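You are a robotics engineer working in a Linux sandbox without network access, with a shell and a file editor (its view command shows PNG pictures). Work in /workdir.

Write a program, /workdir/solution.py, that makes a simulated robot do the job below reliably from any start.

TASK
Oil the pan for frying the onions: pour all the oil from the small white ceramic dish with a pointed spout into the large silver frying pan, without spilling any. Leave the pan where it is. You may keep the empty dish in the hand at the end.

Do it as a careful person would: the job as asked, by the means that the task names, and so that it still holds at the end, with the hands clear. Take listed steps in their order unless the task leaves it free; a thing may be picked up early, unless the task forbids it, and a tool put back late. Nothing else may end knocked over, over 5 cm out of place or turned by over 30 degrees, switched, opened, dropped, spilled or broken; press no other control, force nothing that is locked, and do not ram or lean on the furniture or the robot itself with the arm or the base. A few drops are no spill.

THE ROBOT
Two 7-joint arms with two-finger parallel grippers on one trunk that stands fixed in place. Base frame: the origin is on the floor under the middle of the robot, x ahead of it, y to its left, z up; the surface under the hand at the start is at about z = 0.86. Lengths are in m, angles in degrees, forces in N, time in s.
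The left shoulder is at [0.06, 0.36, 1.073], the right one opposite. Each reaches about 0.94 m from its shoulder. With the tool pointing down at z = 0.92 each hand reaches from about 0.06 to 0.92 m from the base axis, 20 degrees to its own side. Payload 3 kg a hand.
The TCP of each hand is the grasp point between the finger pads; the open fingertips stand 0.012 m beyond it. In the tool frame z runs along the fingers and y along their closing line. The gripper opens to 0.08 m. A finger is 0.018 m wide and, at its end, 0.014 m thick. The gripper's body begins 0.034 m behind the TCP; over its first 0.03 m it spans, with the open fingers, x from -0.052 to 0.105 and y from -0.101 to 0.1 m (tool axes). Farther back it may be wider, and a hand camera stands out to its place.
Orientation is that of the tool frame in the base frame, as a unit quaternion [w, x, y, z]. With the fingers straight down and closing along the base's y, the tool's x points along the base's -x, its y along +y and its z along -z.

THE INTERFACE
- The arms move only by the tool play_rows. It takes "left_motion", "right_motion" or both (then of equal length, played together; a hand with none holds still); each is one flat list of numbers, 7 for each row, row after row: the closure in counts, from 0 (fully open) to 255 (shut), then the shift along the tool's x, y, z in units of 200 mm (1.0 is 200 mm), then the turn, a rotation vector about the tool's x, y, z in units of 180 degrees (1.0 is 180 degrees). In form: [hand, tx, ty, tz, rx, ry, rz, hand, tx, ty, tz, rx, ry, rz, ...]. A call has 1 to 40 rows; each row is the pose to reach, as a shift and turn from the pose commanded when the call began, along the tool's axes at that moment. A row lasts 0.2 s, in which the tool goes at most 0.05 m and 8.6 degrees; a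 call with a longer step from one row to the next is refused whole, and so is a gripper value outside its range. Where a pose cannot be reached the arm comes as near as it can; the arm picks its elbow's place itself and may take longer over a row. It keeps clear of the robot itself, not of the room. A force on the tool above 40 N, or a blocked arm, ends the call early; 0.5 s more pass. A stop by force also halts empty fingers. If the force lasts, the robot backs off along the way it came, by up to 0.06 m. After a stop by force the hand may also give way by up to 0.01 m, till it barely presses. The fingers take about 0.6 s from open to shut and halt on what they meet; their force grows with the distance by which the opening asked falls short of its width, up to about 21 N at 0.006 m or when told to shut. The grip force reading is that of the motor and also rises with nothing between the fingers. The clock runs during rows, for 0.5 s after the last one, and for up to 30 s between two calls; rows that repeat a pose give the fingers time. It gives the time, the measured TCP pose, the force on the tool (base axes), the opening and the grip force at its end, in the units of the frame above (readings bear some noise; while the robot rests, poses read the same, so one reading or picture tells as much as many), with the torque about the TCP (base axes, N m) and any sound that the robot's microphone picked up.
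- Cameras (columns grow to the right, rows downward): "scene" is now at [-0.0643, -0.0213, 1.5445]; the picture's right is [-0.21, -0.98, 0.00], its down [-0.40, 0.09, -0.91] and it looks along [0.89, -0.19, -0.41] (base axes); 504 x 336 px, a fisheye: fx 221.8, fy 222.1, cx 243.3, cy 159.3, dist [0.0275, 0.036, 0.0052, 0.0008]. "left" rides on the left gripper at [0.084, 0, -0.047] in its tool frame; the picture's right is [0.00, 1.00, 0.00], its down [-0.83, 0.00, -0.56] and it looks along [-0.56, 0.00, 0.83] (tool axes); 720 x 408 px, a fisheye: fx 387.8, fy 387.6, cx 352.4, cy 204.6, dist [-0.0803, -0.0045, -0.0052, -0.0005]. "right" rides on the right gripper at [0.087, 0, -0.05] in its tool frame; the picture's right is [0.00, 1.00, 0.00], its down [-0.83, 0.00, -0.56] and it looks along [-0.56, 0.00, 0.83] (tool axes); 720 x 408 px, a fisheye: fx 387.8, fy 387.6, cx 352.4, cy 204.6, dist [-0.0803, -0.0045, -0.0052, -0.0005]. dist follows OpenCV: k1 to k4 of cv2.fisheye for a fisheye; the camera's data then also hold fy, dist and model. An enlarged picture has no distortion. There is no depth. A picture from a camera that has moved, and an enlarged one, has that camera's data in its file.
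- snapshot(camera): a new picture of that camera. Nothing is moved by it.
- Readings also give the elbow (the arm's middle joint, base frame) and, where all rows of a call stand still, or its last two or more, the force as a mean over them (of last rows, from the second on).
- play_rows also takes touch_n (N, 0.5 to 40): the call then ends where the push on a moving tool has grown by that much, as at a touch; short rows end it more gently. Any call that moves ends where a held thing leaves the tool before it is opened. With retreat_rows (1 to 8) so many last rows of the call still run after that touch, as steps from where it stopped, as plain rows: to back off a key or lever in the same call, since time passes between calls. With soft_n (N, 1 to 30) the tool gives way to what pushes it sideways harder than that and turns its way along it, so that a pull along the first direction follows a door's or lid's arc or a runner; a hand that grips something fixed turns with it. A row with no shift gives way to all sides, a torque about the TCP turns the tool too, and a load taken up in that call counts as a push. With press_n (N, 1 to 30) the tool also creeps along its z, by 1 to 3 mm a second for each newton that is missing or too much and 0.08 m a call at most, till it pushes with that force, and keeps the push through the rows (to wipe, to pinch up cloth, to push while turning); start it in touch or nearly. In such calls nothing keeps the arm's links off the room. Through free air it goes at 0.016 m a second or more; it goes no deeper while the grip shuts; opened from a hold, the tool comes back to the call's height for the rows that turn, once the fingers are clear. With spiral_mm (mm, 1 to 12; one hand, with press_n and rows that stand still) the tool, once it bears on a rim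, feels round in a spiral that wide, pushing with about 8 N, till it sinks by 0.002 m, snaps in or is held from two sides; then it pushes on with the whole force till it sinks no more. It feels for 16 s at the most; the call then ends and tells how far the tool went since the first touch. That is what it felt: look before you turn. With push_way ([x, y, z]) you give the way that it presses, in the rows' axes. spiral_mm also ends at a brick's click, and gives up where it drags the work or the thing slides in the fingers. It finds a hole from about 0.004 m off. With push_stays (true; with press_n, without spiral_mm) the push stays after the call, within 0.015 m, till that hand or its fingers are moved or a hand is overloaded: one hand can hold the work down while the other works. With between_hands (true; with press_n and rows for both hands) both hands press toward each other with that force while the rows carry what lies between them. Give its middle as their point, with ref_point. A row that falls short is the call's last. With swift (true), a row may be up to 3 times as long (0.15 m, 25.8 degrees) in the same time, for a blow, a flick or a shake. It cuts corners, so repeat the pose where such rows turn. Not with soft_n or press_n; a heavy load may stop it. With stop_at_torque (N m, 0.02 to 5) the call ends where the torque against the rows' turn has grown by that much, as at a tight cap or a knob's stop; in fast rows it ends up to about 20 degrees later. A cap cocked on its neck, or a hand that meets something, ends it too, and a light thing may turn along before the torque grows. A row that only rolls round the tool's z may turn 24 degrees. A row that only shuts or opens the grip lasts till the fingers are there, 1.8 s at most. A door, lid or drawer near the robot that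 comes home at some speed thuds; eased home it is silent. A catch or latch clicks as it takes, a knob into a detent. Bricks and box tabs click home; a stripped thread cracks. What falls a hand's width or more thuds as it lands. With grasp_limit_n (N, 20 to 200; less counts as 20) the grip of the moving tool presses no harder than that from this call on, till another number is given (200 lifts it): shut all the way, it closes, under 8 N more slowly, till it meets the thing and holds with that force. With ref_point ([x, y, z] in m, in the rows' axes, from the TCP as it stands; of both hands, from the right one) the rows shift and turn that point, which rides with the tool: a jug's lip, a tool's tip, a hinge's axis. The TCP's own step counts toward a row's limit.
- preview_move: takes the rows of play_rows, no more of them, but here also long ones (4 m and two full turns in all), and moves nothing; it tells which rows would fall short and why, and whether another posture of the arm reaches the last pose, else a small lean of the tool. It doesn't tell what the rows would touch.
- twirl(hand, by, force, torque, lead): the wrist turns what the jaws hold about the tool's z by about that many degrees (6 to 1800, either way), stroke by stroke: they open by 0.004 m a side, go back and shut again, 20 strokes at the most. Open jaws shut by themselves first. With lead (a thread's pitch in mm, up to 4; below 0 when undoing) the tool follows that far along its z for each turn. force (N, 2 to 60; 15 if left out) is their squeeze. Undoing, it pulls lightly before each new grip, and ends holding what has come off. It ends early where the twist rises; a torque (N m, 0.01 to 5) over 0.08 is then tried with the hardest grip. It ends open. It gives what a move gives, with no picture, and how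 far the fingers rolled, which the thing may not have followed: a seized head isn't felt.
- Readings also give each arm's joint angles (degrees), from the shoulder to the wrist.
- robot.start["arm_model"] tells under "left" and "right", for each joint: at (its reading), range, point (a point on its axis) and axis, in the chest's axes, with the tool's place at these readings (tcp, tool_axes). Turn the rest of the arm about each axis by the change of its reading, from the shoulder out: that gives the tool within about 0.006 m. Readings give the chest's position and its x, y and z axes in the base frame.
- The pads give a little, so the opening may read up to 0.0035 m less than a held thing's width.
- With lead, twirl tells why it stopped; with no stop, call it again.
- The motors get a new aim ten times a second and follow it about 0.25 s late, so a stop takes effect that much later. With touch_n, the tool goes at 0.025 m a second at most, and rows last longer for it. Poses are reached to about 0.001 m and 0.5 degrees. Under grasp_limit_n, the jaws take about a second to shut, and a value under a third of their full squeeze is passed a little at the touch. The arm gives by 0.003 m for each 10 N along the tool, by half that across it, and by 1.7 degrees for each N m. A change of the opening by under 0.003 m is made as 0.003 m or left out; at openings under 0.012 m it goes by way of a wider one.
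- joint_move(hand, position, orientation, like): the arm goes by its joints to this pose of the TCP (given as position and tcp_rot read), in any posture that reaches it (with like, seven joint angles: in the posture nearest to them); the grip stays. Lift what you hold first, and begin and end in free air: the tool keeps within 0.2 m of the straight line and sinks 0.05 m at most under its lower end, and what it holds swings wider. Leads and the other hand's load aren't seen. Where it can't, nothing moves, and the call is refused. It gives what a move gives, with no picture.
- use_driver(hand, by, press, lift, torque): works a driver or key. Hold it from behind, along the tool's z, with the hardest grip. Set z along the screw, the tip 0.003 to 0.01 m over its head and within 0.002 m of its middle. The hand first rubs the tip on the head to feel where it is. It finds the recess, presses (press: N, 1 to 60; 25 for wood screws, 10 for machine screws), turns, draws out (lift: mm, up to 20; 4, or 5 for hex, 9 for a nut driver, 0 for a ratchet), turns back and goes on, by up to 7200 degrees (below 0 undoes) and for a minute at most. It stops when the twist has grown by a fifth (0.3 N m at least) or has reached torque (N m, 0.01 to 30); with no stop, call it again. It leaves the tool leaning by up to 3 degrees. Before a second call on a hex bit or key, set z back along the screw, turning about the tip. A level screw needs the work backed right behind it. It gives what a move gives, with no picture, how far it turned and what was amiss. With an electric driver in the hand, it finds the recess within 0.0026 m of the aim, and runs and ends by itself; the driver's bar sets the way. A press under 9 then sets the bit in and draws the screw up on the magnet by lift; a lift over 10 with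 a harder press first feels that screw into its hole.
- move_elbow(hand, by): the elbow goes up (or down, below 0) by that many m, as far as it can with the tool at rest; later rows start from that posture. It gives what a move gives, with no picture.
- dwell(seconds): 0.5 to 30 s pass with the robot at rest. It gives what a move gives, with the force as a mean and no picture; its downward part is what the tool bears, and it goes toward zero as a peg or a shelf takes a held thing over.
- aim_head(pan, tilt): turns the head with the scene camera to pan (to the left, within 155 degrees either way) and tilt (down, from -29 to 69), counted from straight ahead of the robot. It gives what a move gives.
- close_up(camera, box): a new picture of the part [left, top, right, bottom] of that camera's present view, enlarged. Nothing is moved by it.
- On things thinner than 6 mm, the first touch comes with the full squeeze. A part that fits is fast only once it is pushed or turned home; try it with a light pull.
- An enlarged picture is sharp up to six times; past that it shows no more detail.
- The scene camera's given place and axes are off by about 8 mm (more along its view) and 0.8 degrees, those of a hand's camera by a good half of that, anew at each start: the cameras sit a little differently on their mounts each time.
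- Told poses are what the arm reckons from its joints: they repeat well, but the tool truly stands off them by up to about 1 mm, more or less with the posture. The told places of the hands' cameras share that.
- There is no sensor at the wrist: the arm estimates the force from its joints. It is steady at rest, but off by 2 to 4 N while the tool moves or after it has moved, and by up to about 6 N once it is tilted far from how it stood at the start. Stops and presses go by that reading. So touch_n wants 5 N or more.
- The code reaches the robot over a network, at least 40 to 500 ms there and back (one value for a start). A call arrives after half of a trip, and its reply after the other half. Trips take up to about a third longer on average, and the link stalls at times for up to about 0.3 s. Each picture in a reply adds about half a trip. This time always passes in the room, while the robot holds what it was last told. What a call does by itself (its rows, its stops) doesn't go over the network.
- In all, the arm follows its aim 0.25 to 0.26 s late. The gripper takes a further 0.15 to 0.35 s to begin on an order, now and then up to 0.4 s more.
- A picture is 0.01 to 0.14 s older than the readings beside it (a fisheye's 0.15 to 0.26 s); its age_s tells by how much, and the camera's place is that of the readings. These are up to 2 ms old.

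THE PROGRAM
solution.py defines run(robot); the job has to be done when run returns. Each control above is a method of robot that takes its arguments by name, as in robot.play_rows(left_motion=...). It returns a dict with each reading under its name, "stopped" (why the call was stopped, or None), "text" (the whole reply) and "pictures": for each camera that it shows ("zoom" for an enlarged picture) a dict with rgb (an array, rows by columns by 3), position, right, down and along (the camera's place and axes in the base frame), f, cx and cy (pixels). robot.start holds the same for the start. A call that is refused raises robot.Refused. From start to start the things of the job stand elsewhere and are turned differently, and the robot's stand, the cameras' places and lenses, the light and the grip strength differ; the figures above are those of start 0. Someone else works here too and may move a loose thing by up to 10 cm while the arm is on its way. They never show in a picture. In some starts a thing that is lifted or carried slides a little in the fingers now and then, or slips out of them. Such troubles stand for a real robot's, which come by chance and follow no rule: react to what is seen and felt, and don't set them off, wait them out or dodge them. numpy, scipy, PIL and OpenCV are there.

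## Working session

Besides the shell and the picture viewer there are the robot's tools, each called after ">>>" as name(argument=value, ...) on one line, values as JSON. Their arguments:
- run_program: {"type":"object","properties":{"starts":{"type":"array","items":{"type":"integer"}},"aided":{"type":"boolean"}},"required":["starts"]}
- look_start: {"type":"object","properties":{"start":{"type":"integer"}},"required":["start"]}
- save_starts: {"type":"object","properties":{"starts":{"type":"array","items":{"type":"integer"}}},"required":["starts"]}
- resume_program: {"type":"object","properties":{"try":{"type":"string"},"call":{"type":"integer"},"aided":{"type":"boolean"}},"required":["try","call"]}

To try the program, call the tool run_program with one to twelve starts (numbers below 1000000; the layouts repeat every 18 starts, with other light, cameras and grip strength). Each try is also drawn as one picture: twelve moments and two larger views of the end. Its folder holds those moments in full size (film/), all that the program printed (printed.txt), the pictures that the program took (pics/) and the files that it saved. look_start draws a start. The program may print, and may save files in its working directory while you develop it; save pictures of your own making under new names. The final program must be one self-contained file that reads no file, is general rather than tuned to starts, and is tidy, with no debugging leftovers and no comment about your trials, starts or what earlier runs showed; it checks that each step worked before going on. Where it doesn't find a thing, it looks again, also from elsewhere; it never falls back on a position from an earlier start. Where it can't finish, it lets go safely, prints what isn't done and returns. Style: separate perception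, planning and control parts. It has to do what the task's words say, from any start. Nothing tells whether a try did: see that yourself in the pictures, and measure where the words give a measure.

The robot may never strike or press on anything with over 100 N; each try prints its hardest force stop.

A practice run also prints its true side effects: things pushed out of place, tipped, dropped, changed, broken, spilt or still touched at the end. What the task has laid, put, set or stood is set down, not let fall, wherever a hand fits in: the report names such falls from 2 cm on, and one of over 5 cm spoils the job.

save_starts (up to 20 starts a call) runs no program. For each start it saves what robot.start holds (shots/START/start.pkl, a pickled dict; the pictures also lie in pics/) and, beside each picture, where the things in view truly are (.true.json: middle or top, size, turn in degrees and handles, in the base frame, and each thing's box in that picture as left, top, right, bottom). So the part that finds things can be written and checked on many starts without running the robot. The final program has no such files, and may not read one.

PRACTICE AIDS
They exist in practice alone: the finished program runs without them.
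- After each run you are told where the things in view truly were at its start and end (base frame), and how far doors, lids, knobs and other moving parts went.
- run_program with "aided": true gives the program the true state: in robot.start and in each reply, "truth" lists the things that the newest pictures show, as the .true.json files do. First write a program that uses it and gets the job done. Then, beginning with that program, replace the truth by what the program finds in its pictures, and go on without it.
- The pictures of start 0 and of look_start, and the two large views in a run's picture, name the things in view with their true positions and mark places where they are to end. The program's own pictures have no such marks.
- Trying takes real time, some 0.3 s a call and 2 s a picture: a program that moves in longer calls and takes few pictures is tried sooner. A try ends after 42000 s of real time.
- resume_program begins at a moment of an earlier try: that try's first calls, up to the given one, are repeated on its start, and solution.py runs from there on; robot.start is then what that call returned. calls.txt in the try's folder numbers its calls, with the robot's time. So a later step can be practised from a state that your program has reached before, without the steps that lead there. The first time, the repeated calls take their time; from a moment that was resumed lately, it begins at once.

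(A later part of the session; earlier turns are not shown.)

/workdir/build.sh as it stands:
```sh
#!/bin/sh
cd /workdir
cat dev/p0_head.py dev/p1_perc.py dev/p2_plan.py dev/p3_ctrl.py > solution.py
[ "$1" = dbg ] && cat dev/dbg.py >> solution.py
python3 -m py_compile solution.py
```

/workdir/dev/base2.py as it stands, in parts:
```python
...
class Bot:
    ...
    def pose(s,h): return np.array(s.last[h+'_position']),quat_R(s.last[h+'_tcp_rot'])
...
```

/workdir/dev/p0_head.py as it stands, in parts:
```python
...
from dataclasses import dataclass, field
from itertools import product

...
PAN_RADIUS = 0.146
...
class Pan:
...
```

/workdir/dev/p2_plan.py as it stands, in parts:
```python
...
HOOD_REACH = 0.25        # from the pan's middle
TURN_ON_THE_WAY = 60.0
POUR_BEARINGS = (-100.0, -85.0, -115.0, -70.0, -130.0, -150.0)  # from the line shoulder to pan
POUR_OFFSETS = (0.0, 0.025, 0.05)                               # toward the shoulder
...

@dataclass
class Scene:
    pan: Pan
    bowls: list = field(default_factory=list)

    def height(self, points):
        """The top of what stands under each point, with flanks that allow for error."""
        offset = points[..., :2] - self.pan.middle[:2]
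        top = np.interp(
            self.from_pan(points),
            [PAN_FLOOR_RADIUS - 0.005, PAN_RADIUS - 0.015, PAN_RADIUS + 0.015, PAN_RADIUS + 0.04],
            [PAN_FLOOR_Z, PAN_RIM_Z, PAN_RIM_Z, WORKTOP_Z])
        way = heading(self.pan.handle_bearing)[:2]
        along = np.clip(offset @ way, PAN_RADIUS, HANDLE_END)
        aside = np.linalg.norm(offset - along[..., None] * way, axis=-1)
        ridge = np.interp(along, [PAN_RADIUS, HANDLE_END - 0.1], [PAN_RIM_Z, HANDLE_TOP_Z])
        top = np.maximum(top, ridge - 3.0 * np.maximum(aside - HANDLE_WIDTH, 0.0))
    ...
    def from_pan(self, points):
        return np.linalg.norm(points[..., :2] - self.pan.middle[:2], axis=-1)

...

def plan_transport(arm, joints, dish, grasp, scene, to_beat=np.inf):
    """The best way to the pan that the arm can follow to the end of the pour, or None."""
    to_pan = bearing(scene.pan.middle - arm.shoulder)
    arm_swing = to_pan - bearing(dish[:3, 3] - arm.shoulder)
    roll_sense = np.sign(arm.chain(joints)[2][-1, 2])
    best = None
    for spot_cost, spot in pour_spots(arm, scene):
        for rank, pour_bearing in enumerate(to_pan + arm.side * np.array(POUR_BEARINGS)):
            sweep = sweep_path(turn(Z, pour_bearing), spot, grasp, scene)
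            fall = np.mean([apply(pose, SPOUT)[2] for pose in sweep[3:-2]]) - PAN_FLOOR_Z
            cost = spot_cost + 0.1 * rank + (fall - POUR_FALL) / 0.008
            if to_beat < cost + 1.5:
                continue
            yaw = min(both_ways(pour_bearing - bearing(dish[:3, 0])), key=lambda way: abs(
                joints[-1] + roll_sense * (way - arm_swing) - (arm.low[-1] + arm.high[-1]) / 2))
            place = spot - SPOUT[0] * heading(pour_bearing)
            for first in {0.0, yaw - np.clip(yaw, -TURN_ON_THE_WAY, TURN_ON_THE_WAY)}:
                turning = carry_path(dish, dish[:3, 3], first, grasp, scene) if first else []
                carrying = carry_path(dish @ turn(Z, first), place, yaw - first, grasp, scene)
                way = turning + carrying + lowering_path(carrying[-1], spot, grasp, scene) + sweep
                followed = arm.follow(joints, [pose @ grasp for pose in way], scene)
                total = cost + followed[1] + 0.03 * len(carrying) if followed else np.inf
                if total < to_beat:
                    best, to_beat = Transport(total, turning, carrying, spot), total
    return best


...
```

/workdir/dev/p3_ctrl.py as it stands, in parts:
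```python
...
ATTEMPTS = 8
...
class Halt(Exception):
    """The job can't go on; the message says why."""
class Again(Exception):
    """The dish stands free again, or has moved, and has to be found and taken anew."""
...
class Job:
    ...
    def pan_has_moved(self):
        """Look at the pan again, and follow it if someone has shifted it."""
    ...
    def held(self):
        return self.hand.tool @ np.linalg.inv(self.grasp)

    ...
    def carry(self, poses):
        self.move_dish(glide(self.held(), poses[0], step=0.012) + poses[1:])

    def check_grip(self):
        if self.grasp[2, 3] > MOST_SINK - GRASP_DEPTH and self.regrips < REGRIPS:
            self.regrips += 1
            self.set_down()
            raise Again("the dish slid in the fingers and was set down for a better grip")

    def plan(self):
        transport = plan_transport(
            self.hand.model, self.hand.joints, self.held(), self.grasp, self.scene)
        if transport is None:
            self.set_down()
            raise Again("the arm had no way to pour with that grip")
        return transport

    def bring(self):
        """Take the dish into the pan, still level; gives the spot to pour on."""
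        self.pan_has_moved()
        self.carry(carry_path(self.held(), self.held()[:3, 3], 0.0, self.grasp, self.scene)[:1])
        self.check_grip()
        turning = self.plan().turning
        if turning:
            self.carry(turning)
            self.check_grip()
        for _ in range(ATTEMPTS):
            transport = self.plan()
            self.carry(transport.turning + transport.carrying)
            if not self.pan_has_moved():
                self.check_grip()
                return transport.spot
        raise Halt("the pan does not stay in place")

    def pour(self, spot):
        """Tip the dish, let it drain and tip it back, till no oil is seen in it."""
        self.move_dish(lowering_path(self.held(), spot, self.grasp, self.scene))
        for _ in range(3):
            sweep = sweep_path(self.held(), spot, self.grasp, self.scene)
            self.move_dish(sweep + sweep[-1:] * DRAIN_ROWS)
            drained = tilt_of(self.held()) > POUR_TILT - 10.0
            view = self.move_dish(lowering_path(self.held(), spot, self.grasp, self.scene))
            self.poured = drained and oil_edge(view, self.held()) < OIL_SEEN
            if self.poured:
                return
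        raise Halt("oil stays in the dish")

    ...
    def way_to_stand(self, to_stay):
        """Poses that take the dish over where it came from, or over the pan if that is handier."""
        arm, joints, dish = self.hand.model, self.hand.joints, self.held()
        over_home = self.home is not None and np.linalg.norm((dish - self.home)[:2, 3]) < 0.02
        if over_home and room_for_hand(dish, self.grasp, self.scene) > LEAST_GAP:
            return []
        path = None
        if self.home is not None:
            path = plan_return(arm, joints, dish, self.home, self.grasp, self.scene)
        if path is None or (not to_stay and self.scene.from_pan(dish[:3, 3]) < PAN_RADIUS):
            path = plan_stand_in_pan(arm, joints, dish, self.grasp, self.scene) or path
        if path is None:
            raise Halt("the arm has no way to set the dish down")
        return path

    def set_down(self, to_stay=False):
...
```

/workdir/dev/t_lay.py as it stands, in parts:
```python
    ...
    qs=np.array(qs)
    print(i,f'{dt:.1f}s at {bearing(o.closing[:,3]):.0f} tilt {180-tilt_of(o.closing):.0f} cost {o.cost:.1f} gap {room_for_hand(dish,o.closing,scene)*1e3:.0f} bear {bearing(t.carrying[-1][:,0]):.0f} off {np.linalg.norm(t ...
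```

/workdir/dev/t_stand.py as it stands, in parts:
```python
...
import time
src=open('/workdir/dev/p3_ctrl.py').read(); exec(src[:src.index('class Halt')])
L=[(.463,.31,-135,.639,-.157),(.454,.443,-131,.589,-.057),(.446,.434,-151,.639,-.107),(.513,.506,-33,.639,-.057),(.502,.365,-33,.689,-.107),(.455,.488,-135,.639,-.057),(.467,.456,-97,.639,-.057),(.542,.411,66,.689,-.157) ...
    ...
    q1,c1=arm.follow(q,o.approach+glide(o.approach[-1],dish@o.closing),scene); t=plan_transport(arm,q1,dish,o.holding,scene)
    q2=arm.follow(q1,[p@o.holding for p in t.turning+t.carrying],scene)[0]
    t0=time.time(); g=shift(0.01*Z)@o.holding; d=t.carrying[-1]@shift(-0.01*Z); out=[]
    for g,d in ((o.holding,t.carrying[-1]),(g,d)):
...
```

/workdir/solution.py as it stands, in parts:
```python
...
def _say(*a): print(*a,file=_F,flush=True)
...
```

View /workdir/runs/017_start9/film.png

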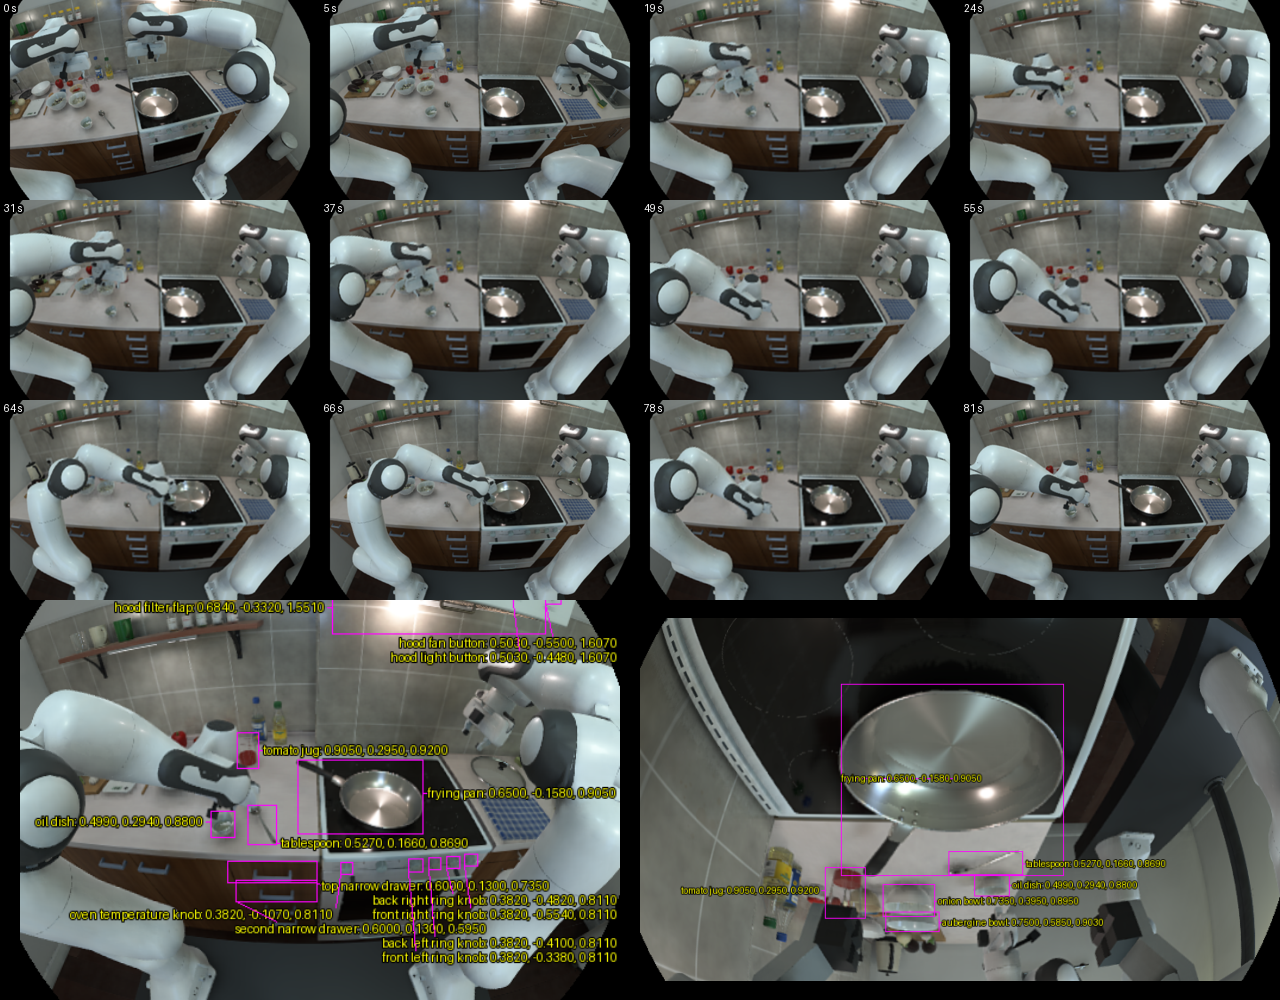

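```bash
cd /workdir && python3 - <<'EOF'
p='dev/p0_head.py'; s=open(p).read()
s=s.replace("from itertools import product","from itertools import groupby, product")
open(p,'w').write(s)
p='dev/p2_plan.py'; s=open(p).read()
s=s.replace("""TURN_ON_THE_WAY = 60.0
""","""HALT_RADII = (0.10, 0.26)  # from the pan's middle: before sinking into it, before rising to it
TURN_ON_THE_WAY = 60.0
""")
old=s[s.index("@dataclass\nclass Transport"):s.index("def plan_transport")]
s=s.replace(old,'''@dataclass
class Transport:
    """The dish's way into the pan, in legs with a halt after each, and the spot to pour on."""
    cost: float
    legs: list
    spot: np.ndarray


def legs_of(turning, carrying, scene):
    """A lift, a turn on the spot if there is one, and the carry, cut where it nears the pan."""
    zones = groupby(carrying, lambda pose: np.digitize(scene.from_pan(pose[:3, 3]), HALT_RADII))
    legs = ([turning] if turning else []) + [list(poses) for _, poses in zones]
    return [legs[0][:1]] + legs


''')
s=s.replace("""                    best, to_beat = Transport(total, turning, carrying, spot), total
""","""                    best, to_beat = Transport(total, legs_of(turning, carrying, scene), spot), total
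""")
open(p,'w').write(s)
p='dev/p3_ctrl.py'; s=open(p).read()
old=s[s.index("    def plan(self):"):s.index("    def pour(self")]
s=s.replace(old,'''    def bring(self):
        """Take the dish into the pan, still level; gives the spot to pour on."""
        self.pan_has_moved()
        for _ in range(ATTEMPTS):
            transport = plan_transport(
                self.hand.model, self.hand.joints, self.held(), self.grasp, self.scene)
            if transport is None:
                self.set_down()
                raise Again("the arm had no way to pour with that grip")
            for leg in transport.legs:
                self.carry(leg)
                if self.pan_has_moved():
                    break
                self.check_grip()
            else:
                return transport.spot
        raise Halt("the pan does not stay in place")

''')
s=s.replace("""        if path is None or (not to_stay and self.scene.from_pan(dish[:3, 3]) < PAN_RADIUS):
""","""        over_pan = self.scene.from_pan(dish[:3, 3]) < PAN_RADIUS
        if path is None or (over_pan and not to_stay):
""")
open(p,'w').write(s)
EOF
cat > dev/force_pan.py <<'EOF'

_phm=Job.pan_has_moved; _st={'n':0}
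def _p(self):
    if self.grasp is not None and _st['n']==0:
        _st['n']=1; o=np.array([-0.05,0.07,0]); self.scene.pan=Pan(self.scene.pan.middle+o,self.scene.pan.handle_bearing); self.pan_seen=self.pan_seen+o; return False
    if _st['n']==1 and self.scene.from_pan(self.held()[:3,3])>0.2: return False
    if _st['n']==1: _st['n']=2
    r=_phm(self); _say('   moved?',r,self.scene.pan); return r
Job.pan_has_moved=_p
EOF
./build.sh dbg; cat dev/force_pan.py >> solution.py; cd dev; sed -i 's/t\.turning+t\.carrying/sum(t.legs,[])/g; s/t\.carrying\[-1\]/t.legs[-1][-1]/g' t_lay.py t_stand.py; sed -i "s/,'end',up\[-1\]\[2,3\].round(3)/,[(len(l),round(scene.from_pan(l[-1][:3,3]),3).item(),round(l[-1][2,3]-.04,3).item()) for l in t.legs[1:]]/" t_lay.py; python3 t_lay.py | sed -E 's/gap.*q7//'
```

```text
0 0.6s at -105 tilt 15 cost 2.6  -164.0 -91.0 [(13, 0.268, 0.897), (6, 0.107, 0.934), (4, 0.054, 0.905)]
1 0.3s at 90 tilt 15 cost 2.9  -139.0 -62.0 [(14, 0.279, 0.897), (7, 0.1, 0.928), (4, 0.054, 0.899)]
2 1.1s at -105 tilt 15 cost 3.4  -188.0 -94.0 [(16, 0.266, 0.897), (6, 0.108, 0.934), (4, 0.054, 0.899)]
3 1.7s at 90 tilt 15 cost 3.2  -103.0 -60.0 [(16, 0.279, 0.897), (6, 0.118, 0.939), (4, 0.055, 0.899)]
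4 2.2s at -90 tilt 15 cost 4.0  -107.0 -14.0 [(13, 0.282, 0.897), (6, 0.124, 0.939), (5, 0.054, 0.904)]
5 0.6s at -90 tilt 15 cost 3.1  -169.0 -73.0 [(16, 0.269, 0.897), (6, 0.109, 0.937), (4, 0.054, 0.899)]
6 1.0s at -105 tilt 15 cost 3.0  -140.0 -87.0 [(15, 0.267, 0.897), (6, 0.109, 0.936), (4, 0.054, 0.899)]
7 1.6s at -105 tilt 15 cost 3.0  -113.0 70.0 [(21, 0.277, 0.897), (9, 0.103, 0.932), (5, 0.054, 0.906)]
8 0.6s at -105 tilt 15 cost 3.2  -145.0 -88.0 [(12, 0.287, 0.897), (7, 0.101, 0.93), (4, 0.054, 0.906)]
9 0.3s at -90 tilt 15 cost 2.7  -98.0 33.0 [(12, 0.267, 0.897), (7, 0.111, 0.939), (5, 0.054, 0.904)]
10 0.9s at -90 tilt 15 cost 4.0  -198.0 -65.0 [(13, 0.281, 0.897), (7, 0.101, 0.928), (4, 0.054, 0.904)]
11 0.1s at -90 tilt 15 cost 2.6  -116.0 -51.0 [(12, 0.266, 0.897), (6, 0.105, 0.934), (4, 0.054, 0.899)]
12 11.0s at -135 tilt 11 cost 8.0  -161.0 106.0 [(39, 0.617, 0.895), (15, 0.28, 0.897), (6, 0.124, 0.939), (5, 0.054, 0.905)]
13 0.4s at -90 tilt 15 cost 2.8  -107.0 -44.0 [(17, 0.26, 0.898), (6, 0.104, 0.934), (4, 0.054, 0.904)]
14 0.8s at -105 tilt 15 cost 2.6  -105.0 31.0 [(16, 0.281, 0.897), (7, 0.106, 0.934), (4, 0.054, 0.899)]
15 0.8s at -105 tilt 15 cost 3.1  -102.0 53.0 [(15, 0.277, 0.897), (9, 0.107, 0.934), (5, 0.054, 0.906)]
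16 0.7s at -105 tilt 15 cost 2.9  -108.0 34.0 [(14, 0.273, 0.897), (7, 0.119, 0.939), (5, 0.054, 0.899)]
17 7.2s at 75 tilt 12 cost 12.4  -187.0 -37.0 [(11, 0.286, 0.897), (6, 0.119, 0.939), (5, 0.027, 0.899)]
```

>>> run_program(starts=[7,9], aided=true)

```text
start 7: the program ran to its end; ended at 71 s after 46 calls; force stops 0; side effects: none; picture: runs/018_start7/film.png
truly, at the start (base frame, m): oil dish middle [0.542, 0.411, 0.88], turned 66.0 degrees; frying pan middle [0.689, -0.157, 0.905], turned 50.0 degrees; onion bowl middle [0.785, 0.345, 0.895], turned -78.0 degrees; tablespoon middle [0.577, 0.116, 0.869], turned 31.0 degrees
truly, at the end (base frame, m): oil dish middle [0.583, -0.201, 0.982], turned -149.0 degrees; frying pan middle [0.689, -0.157, 0.905], turned 50.0 degrees; oven temperature knob middle [0.432, -0.157, 0.811], turned to 0.0 degrees (shut 0.0, open 250.0); oven mode knob middle [0.432, -0.272, 0.811], turned to 0.0 degrees (shut 0.0, open 120.0); tablespoon middle [0.577, 0.116, 0.869], turned 31.0 degrees; front left ring knob middle [0.432, -0.388, 0.811], turned to 270.0 degrees (shut 270.0, open 0.0); top narrow drawer middle [0.65, 0.08, 0.735], slid to 0.0 (shut 0.0, open 0.38); back left ring knob middle [0.432, -0.46, 0.811], turned to 270.0 degrees (shut 270.0, open 0.0); back right ring knob middle [0.432, -0.532, 0.811], turned to 270.0 degrees (shut 270.0, open 0.0); front right ring knob middle [0.432, -0.604, 0.811], turned to 270.0 degrees (shut 270.0, open 0.0); hood filter flap middle [0.734, -0.382, 1.551], turned to 0.2 degrees (shut 0.0, open 80.0); hood light button middle [0.553, -0.498, 1.607], slid to -0.0 (shut 0.0, open 0.004); hood fan button middle [0.553, -0.6, 1.607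], slid to -0.0 (shut 0.0, open 0.004)
truly, parts that move: back left ring knob turns from 270 (shut) to 0 (open) degrees: 270 at the start, 270 to 270 on the way, 270 at the end; front left ring knob turns from 270 (shut) to 0 (open) degrees: 270 at the start, 270 to 270 on the way, 270 at the end; back right ring knob turns from 270 (shut) to 0 (open) degrees: 270 at the start, 270 to 270 on the way, 270 at the end; front right ring knob turns from 270 (shut) to 0 (open) degrees: 270 at the start, 270 to 270 on the way, 270 at the end; oven mode knob turns from 0 (shut) to 120 (open) degrees: 0 at the start, 0 to 0 on the way, 0 at the end; hood filter flap turns from 0 (shut) to 80 (open) degrees: 0.2 at the start, 0.2 to 0.2 on the way, 0.2 at the end; hood light button slides from 0 (shut) to 4 (open) mm: -0 at the start, -0 to -0 on the way, -0 at the end; hood fan button slides from 0 (shut) to 4 (open) mm: -0 at the start, -0 to -0 on the way, -0 at the end
Done: the oil is in the pan, and the empty dish is in the left hand.

start 9: the program ran to its end; ended at 77 s after 46 calls; force stops 0; side effects: none; picture: runs/018_start9/film.png
truly, at the start (base frame, m): oil dish middle [0.503, 0.295, 0.88], turned -8.0 degrees; frying pan middle [0.639, -0.107, 0.905], turned 50.0 degrees; tablespoon middle [0.527, 0.166, 0.869], turned 31.0 degrees; hood filter flap middle [0.684, -0.332, 1.551], turned to 0.2 degrees (shut 0.0, open 80.0); onion bowl middle [0.735, 0.395, 0.895], turned -78.0 degrees
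truly, at the end (base frame, m): oil dish middle [0.535, -0.156, 0.981], turned -146.0 degrees; frying pan middle [0.639, -0.107, 0.905], turned 50.0 degrees; oven temperature knob middle [0.382, -0.107, 0.811], turned to 0.0 degrees (shut 0.0, open 250.0); oven mode knob middle [0.382, -0.222, 0.811], turned to 0.0 degrees (shut 0.0, open 120.0); front left ring knob middle [0.382, -0.338, 0.811], turned to 270.0 degrees (shut 270.0, open 0.0); tablespoon middle [0.527, 0.166, 0.869], turned 31.0 degrees; back left ring knob middle [0.382, -0.41, 0.811], turned to 270.0 degrees (shut 270.0, open 0.0); top narrow drawer middle [0.6, 0.13, 0.735], slid to 0.0 (shut 0.0, open 0.38); back right ring knob middle [0.382, -0.482, 0.811], turned to 270.0 degrees (shut 270.0, open 0.0); front right ring knob middle [0.382, -0.554, 0.811], turned to 270.0 degrees (shut 270.0, open 0.0); hood filter flap middle [0.684, -0.332, 1.551], turned to 0.2 degrees (shut 0.0, open 80.0); hood fan button middle [0.503, -0.55, 1.607], slid to -0.0 (shut 0.0, open 0.004); hood light button middle [0.503, -0.448, 1.607], slid to -0.0 (shut 0.0, open 0.004)
truly, parts that move: hood filter flap turns from 0 (shut) to 80 (open) degrees: 0.2 at the start, 0.2 to 0.2 on the way, 0.2 at the end; back right ring knob turns from 270 (shut) to 0 (open) degrees: 270 at the start, 270 to 270 on the way, 270 at the end; back left ring knob turns from 270 (shut) to 0 (open) degrees: 270 at the start, 270 to 270 on the way, 270 at the end; front right ring knob turns from 270 (shut) to 0 (open) degrees: 270 at the start, 270 to 270 on the way, 270 at the end; front left ring knob turns from 270 (shut) to 0 (open) degrees: 270 at the start, 270 to 270 on the way, 270 at the end; oven mode knob turns from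 0 (shut) to 120 (open) degrees: 0 at the start, 0 to 0 on the way, 0 at the end; hood light button slides from 0 (shut) to 4 (open) mm: -0 at the start, -0 to -0 on the way, -0 at the end; hood fan button slides from 0 (shut) to 4 (open) mm: -0 at the start, -0 to -0 on the way, -0 at the end
Done: the oil is in the pan, and the empty dish is in the left hand.
```

```bash
cd /workdir && sed -n '/^#21 /,$p' runs/018_start9/dbg.txt | grep -v track_in | sed -E 's/array//g; s/ +/ /g' | cut -c1-120; ./build.sh dbg; awk 'length>100{print FILENAME": "FNR}' dev/p*.py
```

```text
#21 t=35.9 left rows=4 p=[0.4923, 0.2583, 0.8939] w=0.0042 q=[ -8 0 21 152 -33 23 33] 
#22 t=38.1 left rows=6 p=[0.4915, 0.258, 0.9291] w=0.0042 q=[ -6 -7 20 153 -22 26 24] 
#24 t=42.2 left rows=14 p=[0.4926, 0.1293, 0.932] w=0.0042 q=[ 3 0 25 146 -15 22 -11] 
#26 t=46.5 left rows=14 p=[0.5232, -0.0019, 0.9642] w=0.0042 q=[ 7 12 31 126 4 32 -89] 
 spot_pan [ 0.56 -0.186 0.921]
 handle_bearing 54.0
 moved? True Pan(middle=([ 0.572, -0.192, 0.921]), handle_bearing=np.float64(54.0))
#30 t=49.8 left rows=4 p=[0.5237, -0.0013, 0.9742] w=0.0042 q=[ 6 10 31 126 5 33 -90] 
 spot_pan [ 0.562 -0.186 0.921]
 moved? False Pan(middle=([ 0.572, -0.192, 0.921]), handle_bearing=np.float64(54.0))
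#33 t=53.4 left rows=8 p=[0.5534, -0.0546, 0.9731] w=0.0042 q=[ 9 21 31 113 -1 38 -94] 
 spot_pan [ 0.562 -0.186 0.921]
 moved? False Pan(middle=([ 0.572, -0.192, 0.921]), handle_bearing=np.float64(54.0))
#36 t=57.4 left rows=10 p=[0.5984, -0.1302, 0.9368] w=0.0042 q=[ 16 40 30 90 -9 47 -103] 
 spot_pan [ 0.562 -0.186 0.921]
 moved? False Pan(middle=([ 0.572, -0.192, 0.921]), handle_bearing=np.float64(54.0))
#39 t=60.6 left rows=6 p=[0.5976, -0.1311, 0.9279] w=0.0042 q=[ 25 37 21 93 -23 42 -92] 
#41 t=67.8 left rows=29 p=[0.5507, -0.1609, 0.9986] w=0.0042 q=[ 71 39 -11 97 -94 79 -40] 
#43 t=72.9 left rows=18 p=[0.6001, -0.1339, 0.9293] w=0.0042 q=[ 26 37 20 93 -22 41 -92] 
 oil_edge 0.04525667196139693
#45 t=76.0 left rows=8 p=[0.5186, -0.1235, 0.9952] w=0.0042 q=[ 14 24 34 105 -2 45 -101] 
```

>>> run_program(starts=[108,109,110,111,112,113,114,115,116])

```text
start 108: the program ran to its end; ended at 69 s after 42 calls; force stops 0; side effects: none; picture: runs/019_start108/film.png
truly, at the start (base frame, m): oil dish middle [0.463, 0.31, 0.88], turned -135.0 degrees; frying pan middle [0.639, -0.157, 0.905], turned 50.0 degrees; tablespoon middle [0.527, 0.116, 0.869], turned 31.0 degrees; onion bowl middle [0.735, 0.345, 0.895], turned -78.0 degrees; oven temperature knob middle [0.382, -0.157, 0.811], turned to 0.0 degrees (shut 0.0, open 250.0)
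truly, at the end (base frame, m): oil dish middle [0.535, -0.203, 0.982], turned -145.0 degrees; frying pan middle [0.639, -0.157, 0.905], turned 50.0 degrees; oven temperature knob middle [0.382, -0.157, 0.811], turned to 0.0 degrees (shut 0.0, open 250.0); oven mode knob middle [0.382, -0.272, 0.811], turned to 0.0 degrees (shut 0.0, open 120.0); front left ring knob middle [0.382, -0.388, 0.811], turned to 270.0 degrees (shut 270.0, open 0.0); tablespoon middle [0.527, 0.116, 0.869], turned 31.0 degrees; top narrow drawer middle [0.6, 0.081, 0.735], slid to 0.0 (shut 0.0, open 0.38); back left ring knob middle [0.382, -0.46, 0.811], turned to 270.0 degrees (shut 270.0, open 0.0); back right ring knob middle [0.382, -0.532, 0.811], turned to 270.0 degrees (shut 270.0, open 0.0); front right ring knob middle [0.382, -0.604, 0.811], turned to 270.0 degrees (shut 270.0, open 0.0); hood filter flap middle [0.684, -0.382, 1.551], turned to 0.2 degrees (shut 0.0, open 80.0); hood light button middle [0.503, -0.498, 1.607], slid to -0.0 (shut 0.0, open 0.004); hood fan button middle [0.503, -0.6, 1.607], slid to -0.0 (shut 0.0, open 0.004)
truly, parts that move: oven temperature knob turns from 0 (shut) to 250 (open) degrees: 0 at the start, 0 to 0 on the way, 0 at the end; back left ring knob turns from 270 (shut) to 0 (open) degrees: 270 at the start, 270 to 270 on the way, 270 at the end; front left ring knob turns from 270 (shut) to 0 (open) degrees: 270 at the start, 270 to 270 on the way, 270 at the end; back right ring knob turns from 270 (shut) to 0 (open) degrees: 270 at the start, 270 to 270 on the way, 270 at the end; front right ring knob turns from 270 (shut) to 0 (open) degrees: 270 at the start, 270 to 270 on the way, 270 at the end; oven mode knob turns from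 0 (shut) to 120 (open) degrees: 0 at the start, 0 to 0 on the way, 0 at the end; hood light button slides from 0 (shut) to 4 (open) mm: -0 at the start, -0 to -0 on the way, -0 at the end; hood filter flap turns from 0 (shut) to 80 (open) degrees: 0.2 at the start, 0.2 to 0.2 on the way, 0.2 at the end
Done: the oil is in the pan, and the empty dish is in the left hand.

start 109: the program ran to its end; ended at 71 s after 42 calls; force stops 0; side effects: none; picture: runs/019_start109/film.png
truly, at the start (base frame, m): oil dish middle [0.454, 0.443, 0.88], turned -131.0 degrees; frying pan middle [0.589, -0.057, 0.905], turned 50.0 degrees; tablespoon middle [0.477, 0.216, 0.869], turned 31.0 degrees
truly, at the end (base frame, m): oil dish middle [0.483, -0.111, 0.981], turned -133.0 degrees; frying pan middle [0.589, -0.057, 0.905], turned 50.0 degrees; oven temperature knob middle [0.332, -0.057, 0.811], turned to 0.0 degrees (shut 0.0, open 250.0); oven mode knob middle [0.332, -0.172, 0.811], turned to 0.0 degrees (shut 0.0, open 120.0); front left ring knob middle [0.332, -0.288, 0.811], turned to 270.0 degrees (shut 270.0, open 0.0); tablespoon middle [0.477, 0.216, 0.869], turned 31.0 degrees; back left ring knob middle [0.332, -0.36, 0.811], turned to 270.0 degrees (shut 270.0, open 0.0); top narrow drawer middle [0.55, 0.18, 0.735], slid to 0.0 (shut 0.0, open 0.38); hood filter flap middle [0.634, -0.282, 1.551], turned to 0.2 degrees (shut 0.0, open 80.0); back right ring knob middle [0.332, -0.432, 0.811], turned to 270.0 degrees (shut 270.0, open 0.0); front right ring knob middle [0.332, -0.504, 0.811], turned to 270.0 degrees (shut 270.0, open 0.0)
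truly, parts that move: back right ring knob turns from 270 (shut) to 0 (open) degrees: 270 at the start, 270 to 270 on the way, 270 at the end; front right ring knob turns from 270 (shut) to 0 (open) degrees: 270 at the start, 270 to 270 on the way, 270 at the end; back left ring knob turns from 270 (shut) to 0 (open) degrees: 270 at the start, 270 to 270 on the way, 270 at the end; front left ring knob turns from 270 (shut) to 0 (open) degrees: 270 at the start, 270 to 270 on the way, 270 at the end; hood fan button slides from 0 (shut) to 4 (open) mm: -0 at the start, -0 to -0 on the way, -0 at the end; hood light button slides from 0 (shut) to 4 (open) mm: -0 at the start, -0 to -0 on the way, -0 at the end; hood filter flap turns from 0 (shut) to 80 (open) degrees: 0.2 at the start, 0.2 to 0.2 on the way, 0.2 at the end; top narrow drawer slides from 0 (shut) to 380 (open) mm: 0 at the start, 0 to 0 on the way, 0 at the end
Done: the oil is in the pan, and the empty dish is in the left hand.

start 110: the program ran to its end; ended at 80 s after 42 calls; force stops 0; side effects: none; picture: runs/019_start110/film.png
truly, at the start (base frame, m): oil dish middle [0.446, 0.434, 0.88], turned -151.0 degrees; frying pan middle [0.639, -0.107, 0.905], turned 50.0 degrees; onion bowl middle [0.735, 0.395, 0.895], turned -78.0 degrees; aubergine bowl middle [0.75, 0.585, 0.903], turned -90.0 degrees; tablespoon middle [0.527, 0.166, 0.869], turned 31.0 degrees
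truly, at the end (base frame, m): oil dish middle [0.548, -0.152, 0.982], turned -130.0 degrees; frying pan middle [0.639, -0.107, 0.905], turned 50.0 degrees; oven temperature knob middle [0.382, -0.107, 0.811], turned to 0.0 degrees (shut 0.0, open 250.0); oven mode knob middle [0.382, -0.222, 0.811], turned to 0.0 degrees (shut 0.0, open 120.0); front left ring knob middle [0.382, -0.338, 0.811], turned to 270.0 degrees (shut 270.0, open 0.0); tablespoon middle [0.527, 0.166, 0.869], turned 31.0 degrees; top narrow drawer middle [0.6, 0.13, 0.735], slid to 0.0 (shut 0.0, open 0.38); back left ring knob middle [0.382, -0.41, 0.811], turned to 270.0 degrees (shut 270.0, open 0.0); hood filter flap middle [0.684, -0.332, 1.551], turned to 0.2 degrees (shut 0.0, open 80.0); back right ring knob middle [0.382, -0.482, 0.811], turned to 270.0 degrees (shut 270.0, open 0.0); front right ring knob middle [0.382, -0.554, 0.811], turned to 270.0 degrees (shut 270.0, open 0.0); hood light button middle [0.503, -0.448, 1.607], slid to -0.0 (shut 0.0, open 0.004)
truly, parts that move: back right ring knob turns from 270 (shut) to 0 (open) degrees: 270 at the start, 270 to 270 on the way, 270 at the end; back left ring knob turns from 270 (shut) to 0 (open) degrees: 270 at the start, 270 to 270 on the way, 270 at the end; front right ring knob turns from 270 (shut) to 0 (open) degrees: 270 at the start, 270 to 270 on the way, 270 at the end; front left ring knob turns from 270 (shut) to 0 (open) degrees: 270 at the start, 270 to 270 on the way, 270 at the end; oven mode knob turns from 0 (shut) to 120 (open) degrees: 0 at the start, 0 to 0 on the way, 0 at the end; hood light button slides from 0 (shut) to 4 (open) mm: -0 at the start, -0 to -0 on the way, -0 at the end; hood filter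 flap turns from 0 (shut) to 80 (open) degrees: 0.2 at the start, 0.2 to 0.2 on the way, 0.2 at the end; kitchen scale tare button slides from 0 (shut) to 2 (open) mm: -0 at the start, -0 to -0 on the way, -0 at the end
Done: the oil is in the pan, and the empty dish is in the left hand.

start 111: the program ran to its end; ended at 65 s after 42 calls; force stops 0; side effects: none; picture: runs/019_start111/film.png
truly, at the start (base frame, m): oil dish middle [0.513, 0.506, 0.88], turned -33.0 degrees; frying pan middle [0.639, -0.057, 0.905], turned 50.0 degrees; tablespoon middle [0.527, 0.216, 0.869], turned 31.0 degrees; oven temperature knob middle [0.382, -0.057, 0.811], turned to 0.0 degrees (shut 0.0, open 250.0); onion bowl middle [0.735, 0.445, 0.895], turned -78.0 degrees
truly, at the end (base frame, m): oil dish middle [0.542, -0.106, 0.98], turned -141.0 degrees; frying pan middle [0.639, -0.057, 0.905], turned 50.0 degrees; oven temperature knob middle [0.382, -0.057, 0.811], turned to 0.0 degrees (shut 0.0, open 250.0); oven mode knob middle [0.382, -0.172, 0.811], turned to 0.0 degrees (shut 0.0, open 120.0); front left ring knob middle [0.382, -0.288, 0.811], turned to 270.0 degrees (shut 270.0, open 0.0); tablespoon middle [0.527, 0.216, 0.869], turned 31.0 degrees; back left ring knob middle [0.382, -0.36, 0.811], turned to 270.0 degrees (shut 270.0, open 0.0); top narrow drawer middle [0.6, 0.18, 0.735], slid to 0.0 (shut 0.0, open 0.38); hood filter flap middle [0.684, -0.282, 1.551], turned to 0.2 degrees (shut 0.0, open 80.0); back right ring knob middle [0.382, -0.432, 0.811], turned to 270.0 degrees (shut 270.0, open 0.0); front right ring knob middle [0.382, -0.504, 0.811], turned to 270.0 degrees (shut 270.0, open 0.0)
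truly, parts that move: oven temperature knob turns from 0 (shut) to 250 (open) degrees: 0 at the start, 0 to 0 on the way, 0 at the end; back right ring knob turns from 270 (shut) to 0 (open) degrees: 270 at the start, 270 to 270 on the way, 270 at the end; front right ring knob turns from 270 (shut) to 0 (open) degrees: 270 at the start, 270 to 270 on the way, 270 at the end; back left ring knob turns from 270 (shut) to 0 (open) degrees: 270 at the start, 270 to 270 on the way, 270 at the end; front left ring knob turns from 270 (shut) to 0 (open) degrees: 270 at the start, 270 to 270 on the way, 270 at the end; hood fan button slides from 0 (shut) to 4 (open) mm: -0 at the start, -0 to -0 on the way, -0 at the end; hood light button slides from 0 (shut) to 4 (open) mm: -0 at the start, -0 to -0 on the way, -0 at the end; hood filter flap turns from 0 (shut) to 80 (open) degrees: 0.2 at the start, 0.2 to 0.2 on the way, 0.2 at the end
Done: the oil is in the pan, and the empty dish is in the left hand.

start 112: the program ran to its end; ended at 63 s after 42 calls; force stops 0; side effects: none; picture: runs/019_start112/film.png
truly, at the start (base frame, m): oil dish middle [0.502, 0.365, 0.88], turned -33.0 degrees; frying pan middle [0.689, -0.107, 0.905], turned 50.0 degrees; hood filter flap middle [0.734, -0.332, 1.551], turned to 0.2 degrees (shut 0.0, open 80.0)
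truly, at the end (base frame, m): oil dish middle [0.594, -0.163, 0.981], turned -138.0 degrees; frying pan middle [0.689, -0.107, 0.905], turned 50.0 degrees; oven temperature knob middle [0.432, -0.107, 0.811], turned to 0.0 degrees (shut 0.0, open 250.0); oven mode knob middle [0.432, -0.222, 0.811], turned to 0.0 degrees (shut 0.0, open 120.0); front left ring knob middle [0.432, -0.338, 0.811], turned to 270.0 degrees (shut 270.0, open 0.0); tablespoon middle [0.577, 0.166, 0.869], turned 31.0 degrees; back left ring knob middle [0.432, -0.41, 0.811], turned to 270.0 degrees (shut 270.0, open 0.0); top narrow drawer middle [0.65, 0.13, 0.735], slid to 0.0 (shut 0.0, open 0.38); back right ring knob middle [0.432, -0.482, 0.811], turned to 270.0 degrees (shut 270.0, open 0.0); front right ring knob middle [0.432, -0.554, 0.811], turned to 270.0 degrees (shut 270.0, open 0.0); hood filter flap middle [0.734, -0.332, 1.551], turned to 0.2 degrees (shut 0.0, open 80.0); hood fan button middle [0.553, -0.55, 1.607], slid to -0.0 (shut 0.0, open 0.004); hood light button middle [0.553, -0.448, 1.607], slid to -0.0 (shut 0.0, open 0.004)
truly, parts that move: hood filter flap turns from 0 (shut) to 80 (open) degrees: 0.2 at the start, 0.2 to 0.2 on the way, 0.2 at the end; back right ring knob turns from 270 (shut) to 0 (open) degrees: 270 at the start, 270 to 270 on the way, 270 at the end; back left ring knob turns from 270 (shut) to 0 (open) degrees: 270 at the start, 270 to 270 on the way, 270 at the end; front right ring knob turns from 270 (shut) to 0 (open) degrees: 270 at the start, 270 to 270 on the way, 270 at the end; front left ring knob turns from 270 (shut) to 0 (open) degrees: 270 at the start, 270 to 270 on the way, 270 at the end; oven mode knob turns from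 0 (shut) to 120 (open) degrees: 0 at the start, 0 to 0 on the way, 0 at the end; hood fan button slides from 0 (shut) to 4 (open) mm: -0 at the start, -0 to -0 on the way, -0 at the end; hood light button slides from 0 (shut) to 4 (open) mm: -0 at the start, -0 to -0 on the way, -0 at the end
Done: the oil is in the pan, and the empty dish is in the left hand.

start 113: the program ran to its end; ended at 65 s after 42 calls; force stops 0; side effects: none; picture: runs/019_start113/film.png
truly, at the start (base frame, m): oil dish middle [0.455, 0.488, 0.88], turned -135.0 degrees; frying pan middle [0.639, -0.057, 0.905], turned 50.0 degrees; onion bowl middle [0.735, 0.445, 0.895], turned -78.0 degrees; oven temperature knob middle [0.382, -0.057, 0.811], turned to 0.0 degrees (shut 0.0, open 250.0); oven mode knob middle [0.382, -0.172, 0.811], turned to 0.0 degrees (shut 0.0, open 120.0); tablespoon middle [0.527, 0.216, 0.869], turned 31.0 degrees; aubergine bowl middle [0.75, 0.635, 0.903], turned -90.0 degrees
truly, at the end (base frame, m): oil dish middle [0.522, -0.093, 0.981], turned -146.0 degrees; frying pan middle [0.639, -0.057, 0.905], turned 50.0 degrees; oven temperature knob middle [0.382, -0.057, 0.811], turned to 0.0 degrees (shut 0.0, open 250.0); oven mode knob middle [0.382, -0.172, 0.811], turned to 0.0 degrees (shut 0.0, open 120.0); tablespoon middle [0.527, 0.216, 0.869], turned 31.0 degrees; front left ring knob middle [0.382, -0.288, 0.811], turned to 270.0 degrees (shut 270.0, open 0.0); top narrow drawer middle [0.6, 0.18, 0.735], slid to 0.0 (shut 0.0, open 0.38); back left ring knob middle [0.382, -0.36, 0.811], turned to 270.0 degrees (shut 270.0, open 0.0); hood filter flap middle [0.684, -0.282, 1.551], turned to 0.2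 degrees (shut 0.0, open 80.0); back right ring knob middle [0.382, -0.432, 0.811], turned to 270.0 degrees (shut 270.0, open 0.0); front right ring knob middle [0.382, -0.504, 0.811], turned to 270.0 degrees (shut 270.0, open 0.0); hood light button middle [0.503, -0.398, 1.607], slid to -0.0 (shut 0.0, open 0.004)
truly, parts that move: oven temperature knob turns from 0 (shut) to 250 (open) degrees: 0 at the start, 0 to 0 on the way, 0 at the end; oven mode knob turns from 0 (shut) to 120 (open) degrees: 0 at the start, 0 to 0 on the way, 0 at the end; back right ring knob turns from 270 (shut) to 0 (open) degrees: 270 at the start, 270 to 270 on the way, 270 at the end; front right ring knob turns from 270 (shut) to 0 (open) degrees: 270 at the start, 270 to 270 on the way, 270 at the end; back left ring knob turns from 270 (shut) to 0 (open) degrees: 270 at the start, 270 to 270 on the way, 270 at the end; front left ring knob turns from 270 (shut) to 0 (open) degrees: 270 at the start, 270 to 270 on the way, 270 at the end; hood fan button slides from 0 (shut) to 4 (open) mm: -0 at the start, -0 to -0 on the way, -0 at the end; hood light button slides from 0 (shut) to 4 (open) mm: -0 at the start, -0 to -0 on the way, -0 at the end
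Done: the oil is in the pan, and the empty dish is in the left hand.

start 114: the program ran to its end; ended at 63 s after 42 calls; force stops 0; side effects: none; picture: runs/019_start114/film.png
truly, at the start (base frame, m): oil dish middle [0.467, 0.456, 0.88], turned -97.0 degrees; frying pan middle [0.639, -0.057, 0.905], turned 50.0 degrees
truly, at the end (base frame, m): oil dish middle [0.535, -0.1, 0.98], turned -164.0 degrees; frying pan middle [0.639, -0.057, 0.905], turned 50.0 degrees; oven temperature knob middle [0.382, -0.057, 0.811], turned to 0.0 degrees (shut 0.0, open 250.0); oven mode knob middle [0.382, -0.172, 0.811], turned to 0.0 degrees (shut 0.0, open 120.0); tablespoon middle [0.527, 0.216, 0.869], turned 31.0 degrees; front left ring knob middle [0.382, -0.288, 0.811], turned to 270.0 degrees (shut 270.0, open 0.0); top narrow drawer middle [0.6, 0.18, 0.735], slid to 0.0 (shut 0.0, open 0.38); back left ring knob middle [0.382, -0.36, 0.811], turned to 270.0 degrees (shut 270.0, open 0.0); hood filter flap middle [0.684, -0.282, 1.551], turned to 0.2 degrees (shut 0.0, open 80.0); back right ring knob middle [0.382, -0.432, 0.811], turned to 270.0 degrees (shut 270.0, open 0.0); front right ring knob middle [0.382, -0.504, 0.811], turned to 270.0 degrees (shut 270.0, open 0.0)
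truly, parts that move: back right ring knob turns from 270 (shut) to 0 (open) degrees: 270 at the start, 270 to 270 on the way, 270 at the end; front right ring knob turns from 270 (shut) to 0 (open) degrees: 270 at the start, 270 to 270 on the way, 270 at the end; back left ring knob turns from 270 (shut) to 0 (open) degrees: 270 at the start, 270 to 270 on the way, 270 at the end; front left ring knob turns from 270 (shut) to 0 (open) degrees: 270 at the start, 270 to 270 on the way, 270 at the end; hood fan button slides from 0 (shut) to 4 (open) mm: -0 at the start, -0 to -0 on the way, -0 at the end; hood light button slides from 0 (shut) to 4 (open) mm: -0 at the start, -0 to -0 on the way, -0 at the end; hood filter flap turns from 0 (shut) to 80 (open) degrees: 0.2 at the start, 0.2 to 0.2 on the way, 0.2 at the end; top narrow drawer slides from 0 (shut) to 380 (open) mm: 0 at the start, 0 to 0 on the way, 0 at the end
Done: the oil is in the pan, and the empty dish is in the left hand.

start 115: the program ran to its end; ended at 64 s after 42 calls; force stops 0; side effects: none; picture: runs/019_start115/film.png
truly, at the start (base frame, m): oil dish middle [0.542, 0.411, 0.88], turned 66.0 degrees; frying pan middle [0.689, -0.157, 0.905], turned 50.0 degrees; oven temperature knob middle [0.432, -0.157, 0.811], turned to 0.0 degrees (shut 0.0, open 250.0); tablespoon middle [0.577, 0.116, 0.869], turned 31.0 degrees; onion bowl middle [0.785, 0.345, 0.895], turned -78.0 degrees; oven mode knob middle [0.432, -0.272, 0.811], turned to 0.0 degrees (shut 0.0, open 120.0)
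truly, at the end (base frame, m): oil dish middle [0.581, -0.202, 0.98], turned -153.0 degrees; frying pan middle [0.689, -0.157, 0.905], turned 50.0 degrees; oven temperature knob middle [0.432, -0.157, 0.811], turned to 0.0 degrees (shut 0.0, open 250.0); oven mode knob middle [0.432, -0.272, 0.811], turned to 0.0 degrees (shut 0.0, open 120.0); tablespoon middle [0.577, 0.116, 0.869], turned 31.0 degrees; front left ring knob middle [0.432, -0.388, 0.811], turned to 270.0 degrees (shut 270.0, open 0.0); top narrow drawer middle [0.65, 0.081, 0.735], slid to 0.0 (shut 0.0, open 0.38); back left ring knob middle [0.432, -0.46, 0.811], turned to 270.0 degrees (shut 270.0, open 0.0); back right ring knob middle [0.432, -0.532, 0.811], turned to 270.0 degrees (shut 270.0, open 0.0); front right ring knob middle [0.432, -0.604, 0.811], turned to 270.0 degrees (shut 270.0, open 0.0); hood filter flap middle [0.734, -0.382, 1.551], turned to 0.2 degrees (shut 0.0, open 80.0); hood light button middle [0.553, -0.498, 1.607], slid to -0.0 (shut 0.0, open 0.004); hood fan button middle [0.553, -0.6, 1.607], slid to -0.0 (shut 0.0, open 0.004)
truly, parts that move: oven temperature knob turns from 0 (shut) to 250 (open) degrees: 0 at the start, 0 to 0 on the way, 0 at the end; oven mode knob turns from 0 (shut) to 120 (open) degrees: 0 at the start, 0 to 0 on the way, 0 at the end; back left ring knob turns from 270 (shut) to 0 (open) degrees: 270 at the start, 270 to 270 on the way, 270 at the end; front left ring knob turns from 270 (shut) to 0 (open) degrees: 270 at the start, 270 to 270 on the way, 270 at the end; back right ring knob turns from 270 (shut) to 0 (open) degrees: 270 at the start, 270 to 270 on the way, 270 at the end; front right ring knob turns from 270 (shut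) to 0 (open) degrees: 270 at the start, 270 to 270 on the way, 270 at the end; hood filter flap turns from 0 (shut) to 80 (open) degrees: 0.2 at the start, 0.2 to 0.2 on the way, 0.2 at the end; hood light button slides from 0 (shut) to 4 (open) mm: -0 at the start, -0 to -0 on the way, -0 at the end
Done: the oil is in the pan, and the empty dish is in the left hand.

start 116: the program ran to its end; ended at 60 s after 42 calls; force stops 0; side effects: none; picture: runs/019_start116/film.png
truly, at the start (base frame, m): oil dish middle [0.472, 0.357, 0.88], turned -107.0 degrees; frying pan middle [0.589, -0.107, 0.905], turned 50.0 degrees; tablespoon middle [0.477, 0.166, 0.869], turned 31.0 degrees; onion bowl middle [0.685, 0.395, 0.895], turned -78.0 degrees; hood filter flap middle [0.634, -0.332, 1.551], turned to 0.2 degrees (shut 0.0, open 80.0)
truly, at the end (base frame, m): oil dish middle [0.49, -0.151, 0.982], turned -153.0 degrees; frying pan middle [0.589, -0.107, 0.905], turned 50.0 degrees; oven temperature knob middle [0.332, -0.107, 0.811], turned to 0.0 degrees (shut 0.0, open 250.0); oven mode knob middle [0.332, -0.222, 0.811], turned to 0.0 degrees (shut 0.0, open 120.0); tablespoon middle [0.477, 0.166, 0.869], turned 31.0 degrees; front left ring knob middle [0.332, -0.338, 0.811], turned to 270.0 degrees (shut 270.0, open 0.0); top narrow drawer middle [0.55, 0.13, 0.735], slid to 0.0 (shut 0.0, open 0.38); back left ring knob middle [0.332, -0.41, 0.811], turned to 270.0 degrees (shut 270.0, open 0.0); hood filter flap middle [0.634, -0.332, 1.551], turned to 0.2 degrees (shut 0.0, open 80.0); back right ring knob middle [0.332, -0.482, 0.811], turned to 270.0 degrees (shut 270.0, open 0.0); front right ring knob middle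 [0.332, -0.554, 0.811], turned to 270.0 degrees (shut 270.0, open 0.0); hood light button middle [0.453, -0.448, 1.607], slid to -0.0 (shut 0.0, open 0.004); hood fan button middle [0.453, -0.55, 1.607], slid to -0.0 (shut 0.0, open 0.004)
truly, parts that move: hood filter flap turns from 0 (shut) to 80 (open) degrees: 0.2 at the start, 0.2 to 0.2 on the way, 0.2 at the end; back right ring knob turns from 270 (shut) to 0 (open) degrees: 270 at the start, 270 to 270 on the way, 270 at the end; back left ring knob turns from 270 (shut) to 0 (open) degrees: 270 at the start, 270 to 270 on the way, 270 at the end; front right ring knob turns from 270 (shut) to 0 (open) degrees: 270 at the start, 270 to 270 on the way, 270 at the end; front left ring knob turns from 270 (shut) to 0 (open) degrees: 270 at the start, 270 to 270 on the way, 270 at the end; hood light button slides from 0 (shut) to 4 (open) mm: -0 at the start, -0 to -0 on the way, -0 at the end; oven mode knob turns from 0 (shut) to 120 (open) degrees: 0 at the start, 0 to 0 on the way, 0 at the end; hood fan button slides from 0 (shut) to 4 (open) mm: -0 at the start, -0 to -0 on the way, -0 at the end
Done: the oil is in the pan, and the empty dish is in the left hand.
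```

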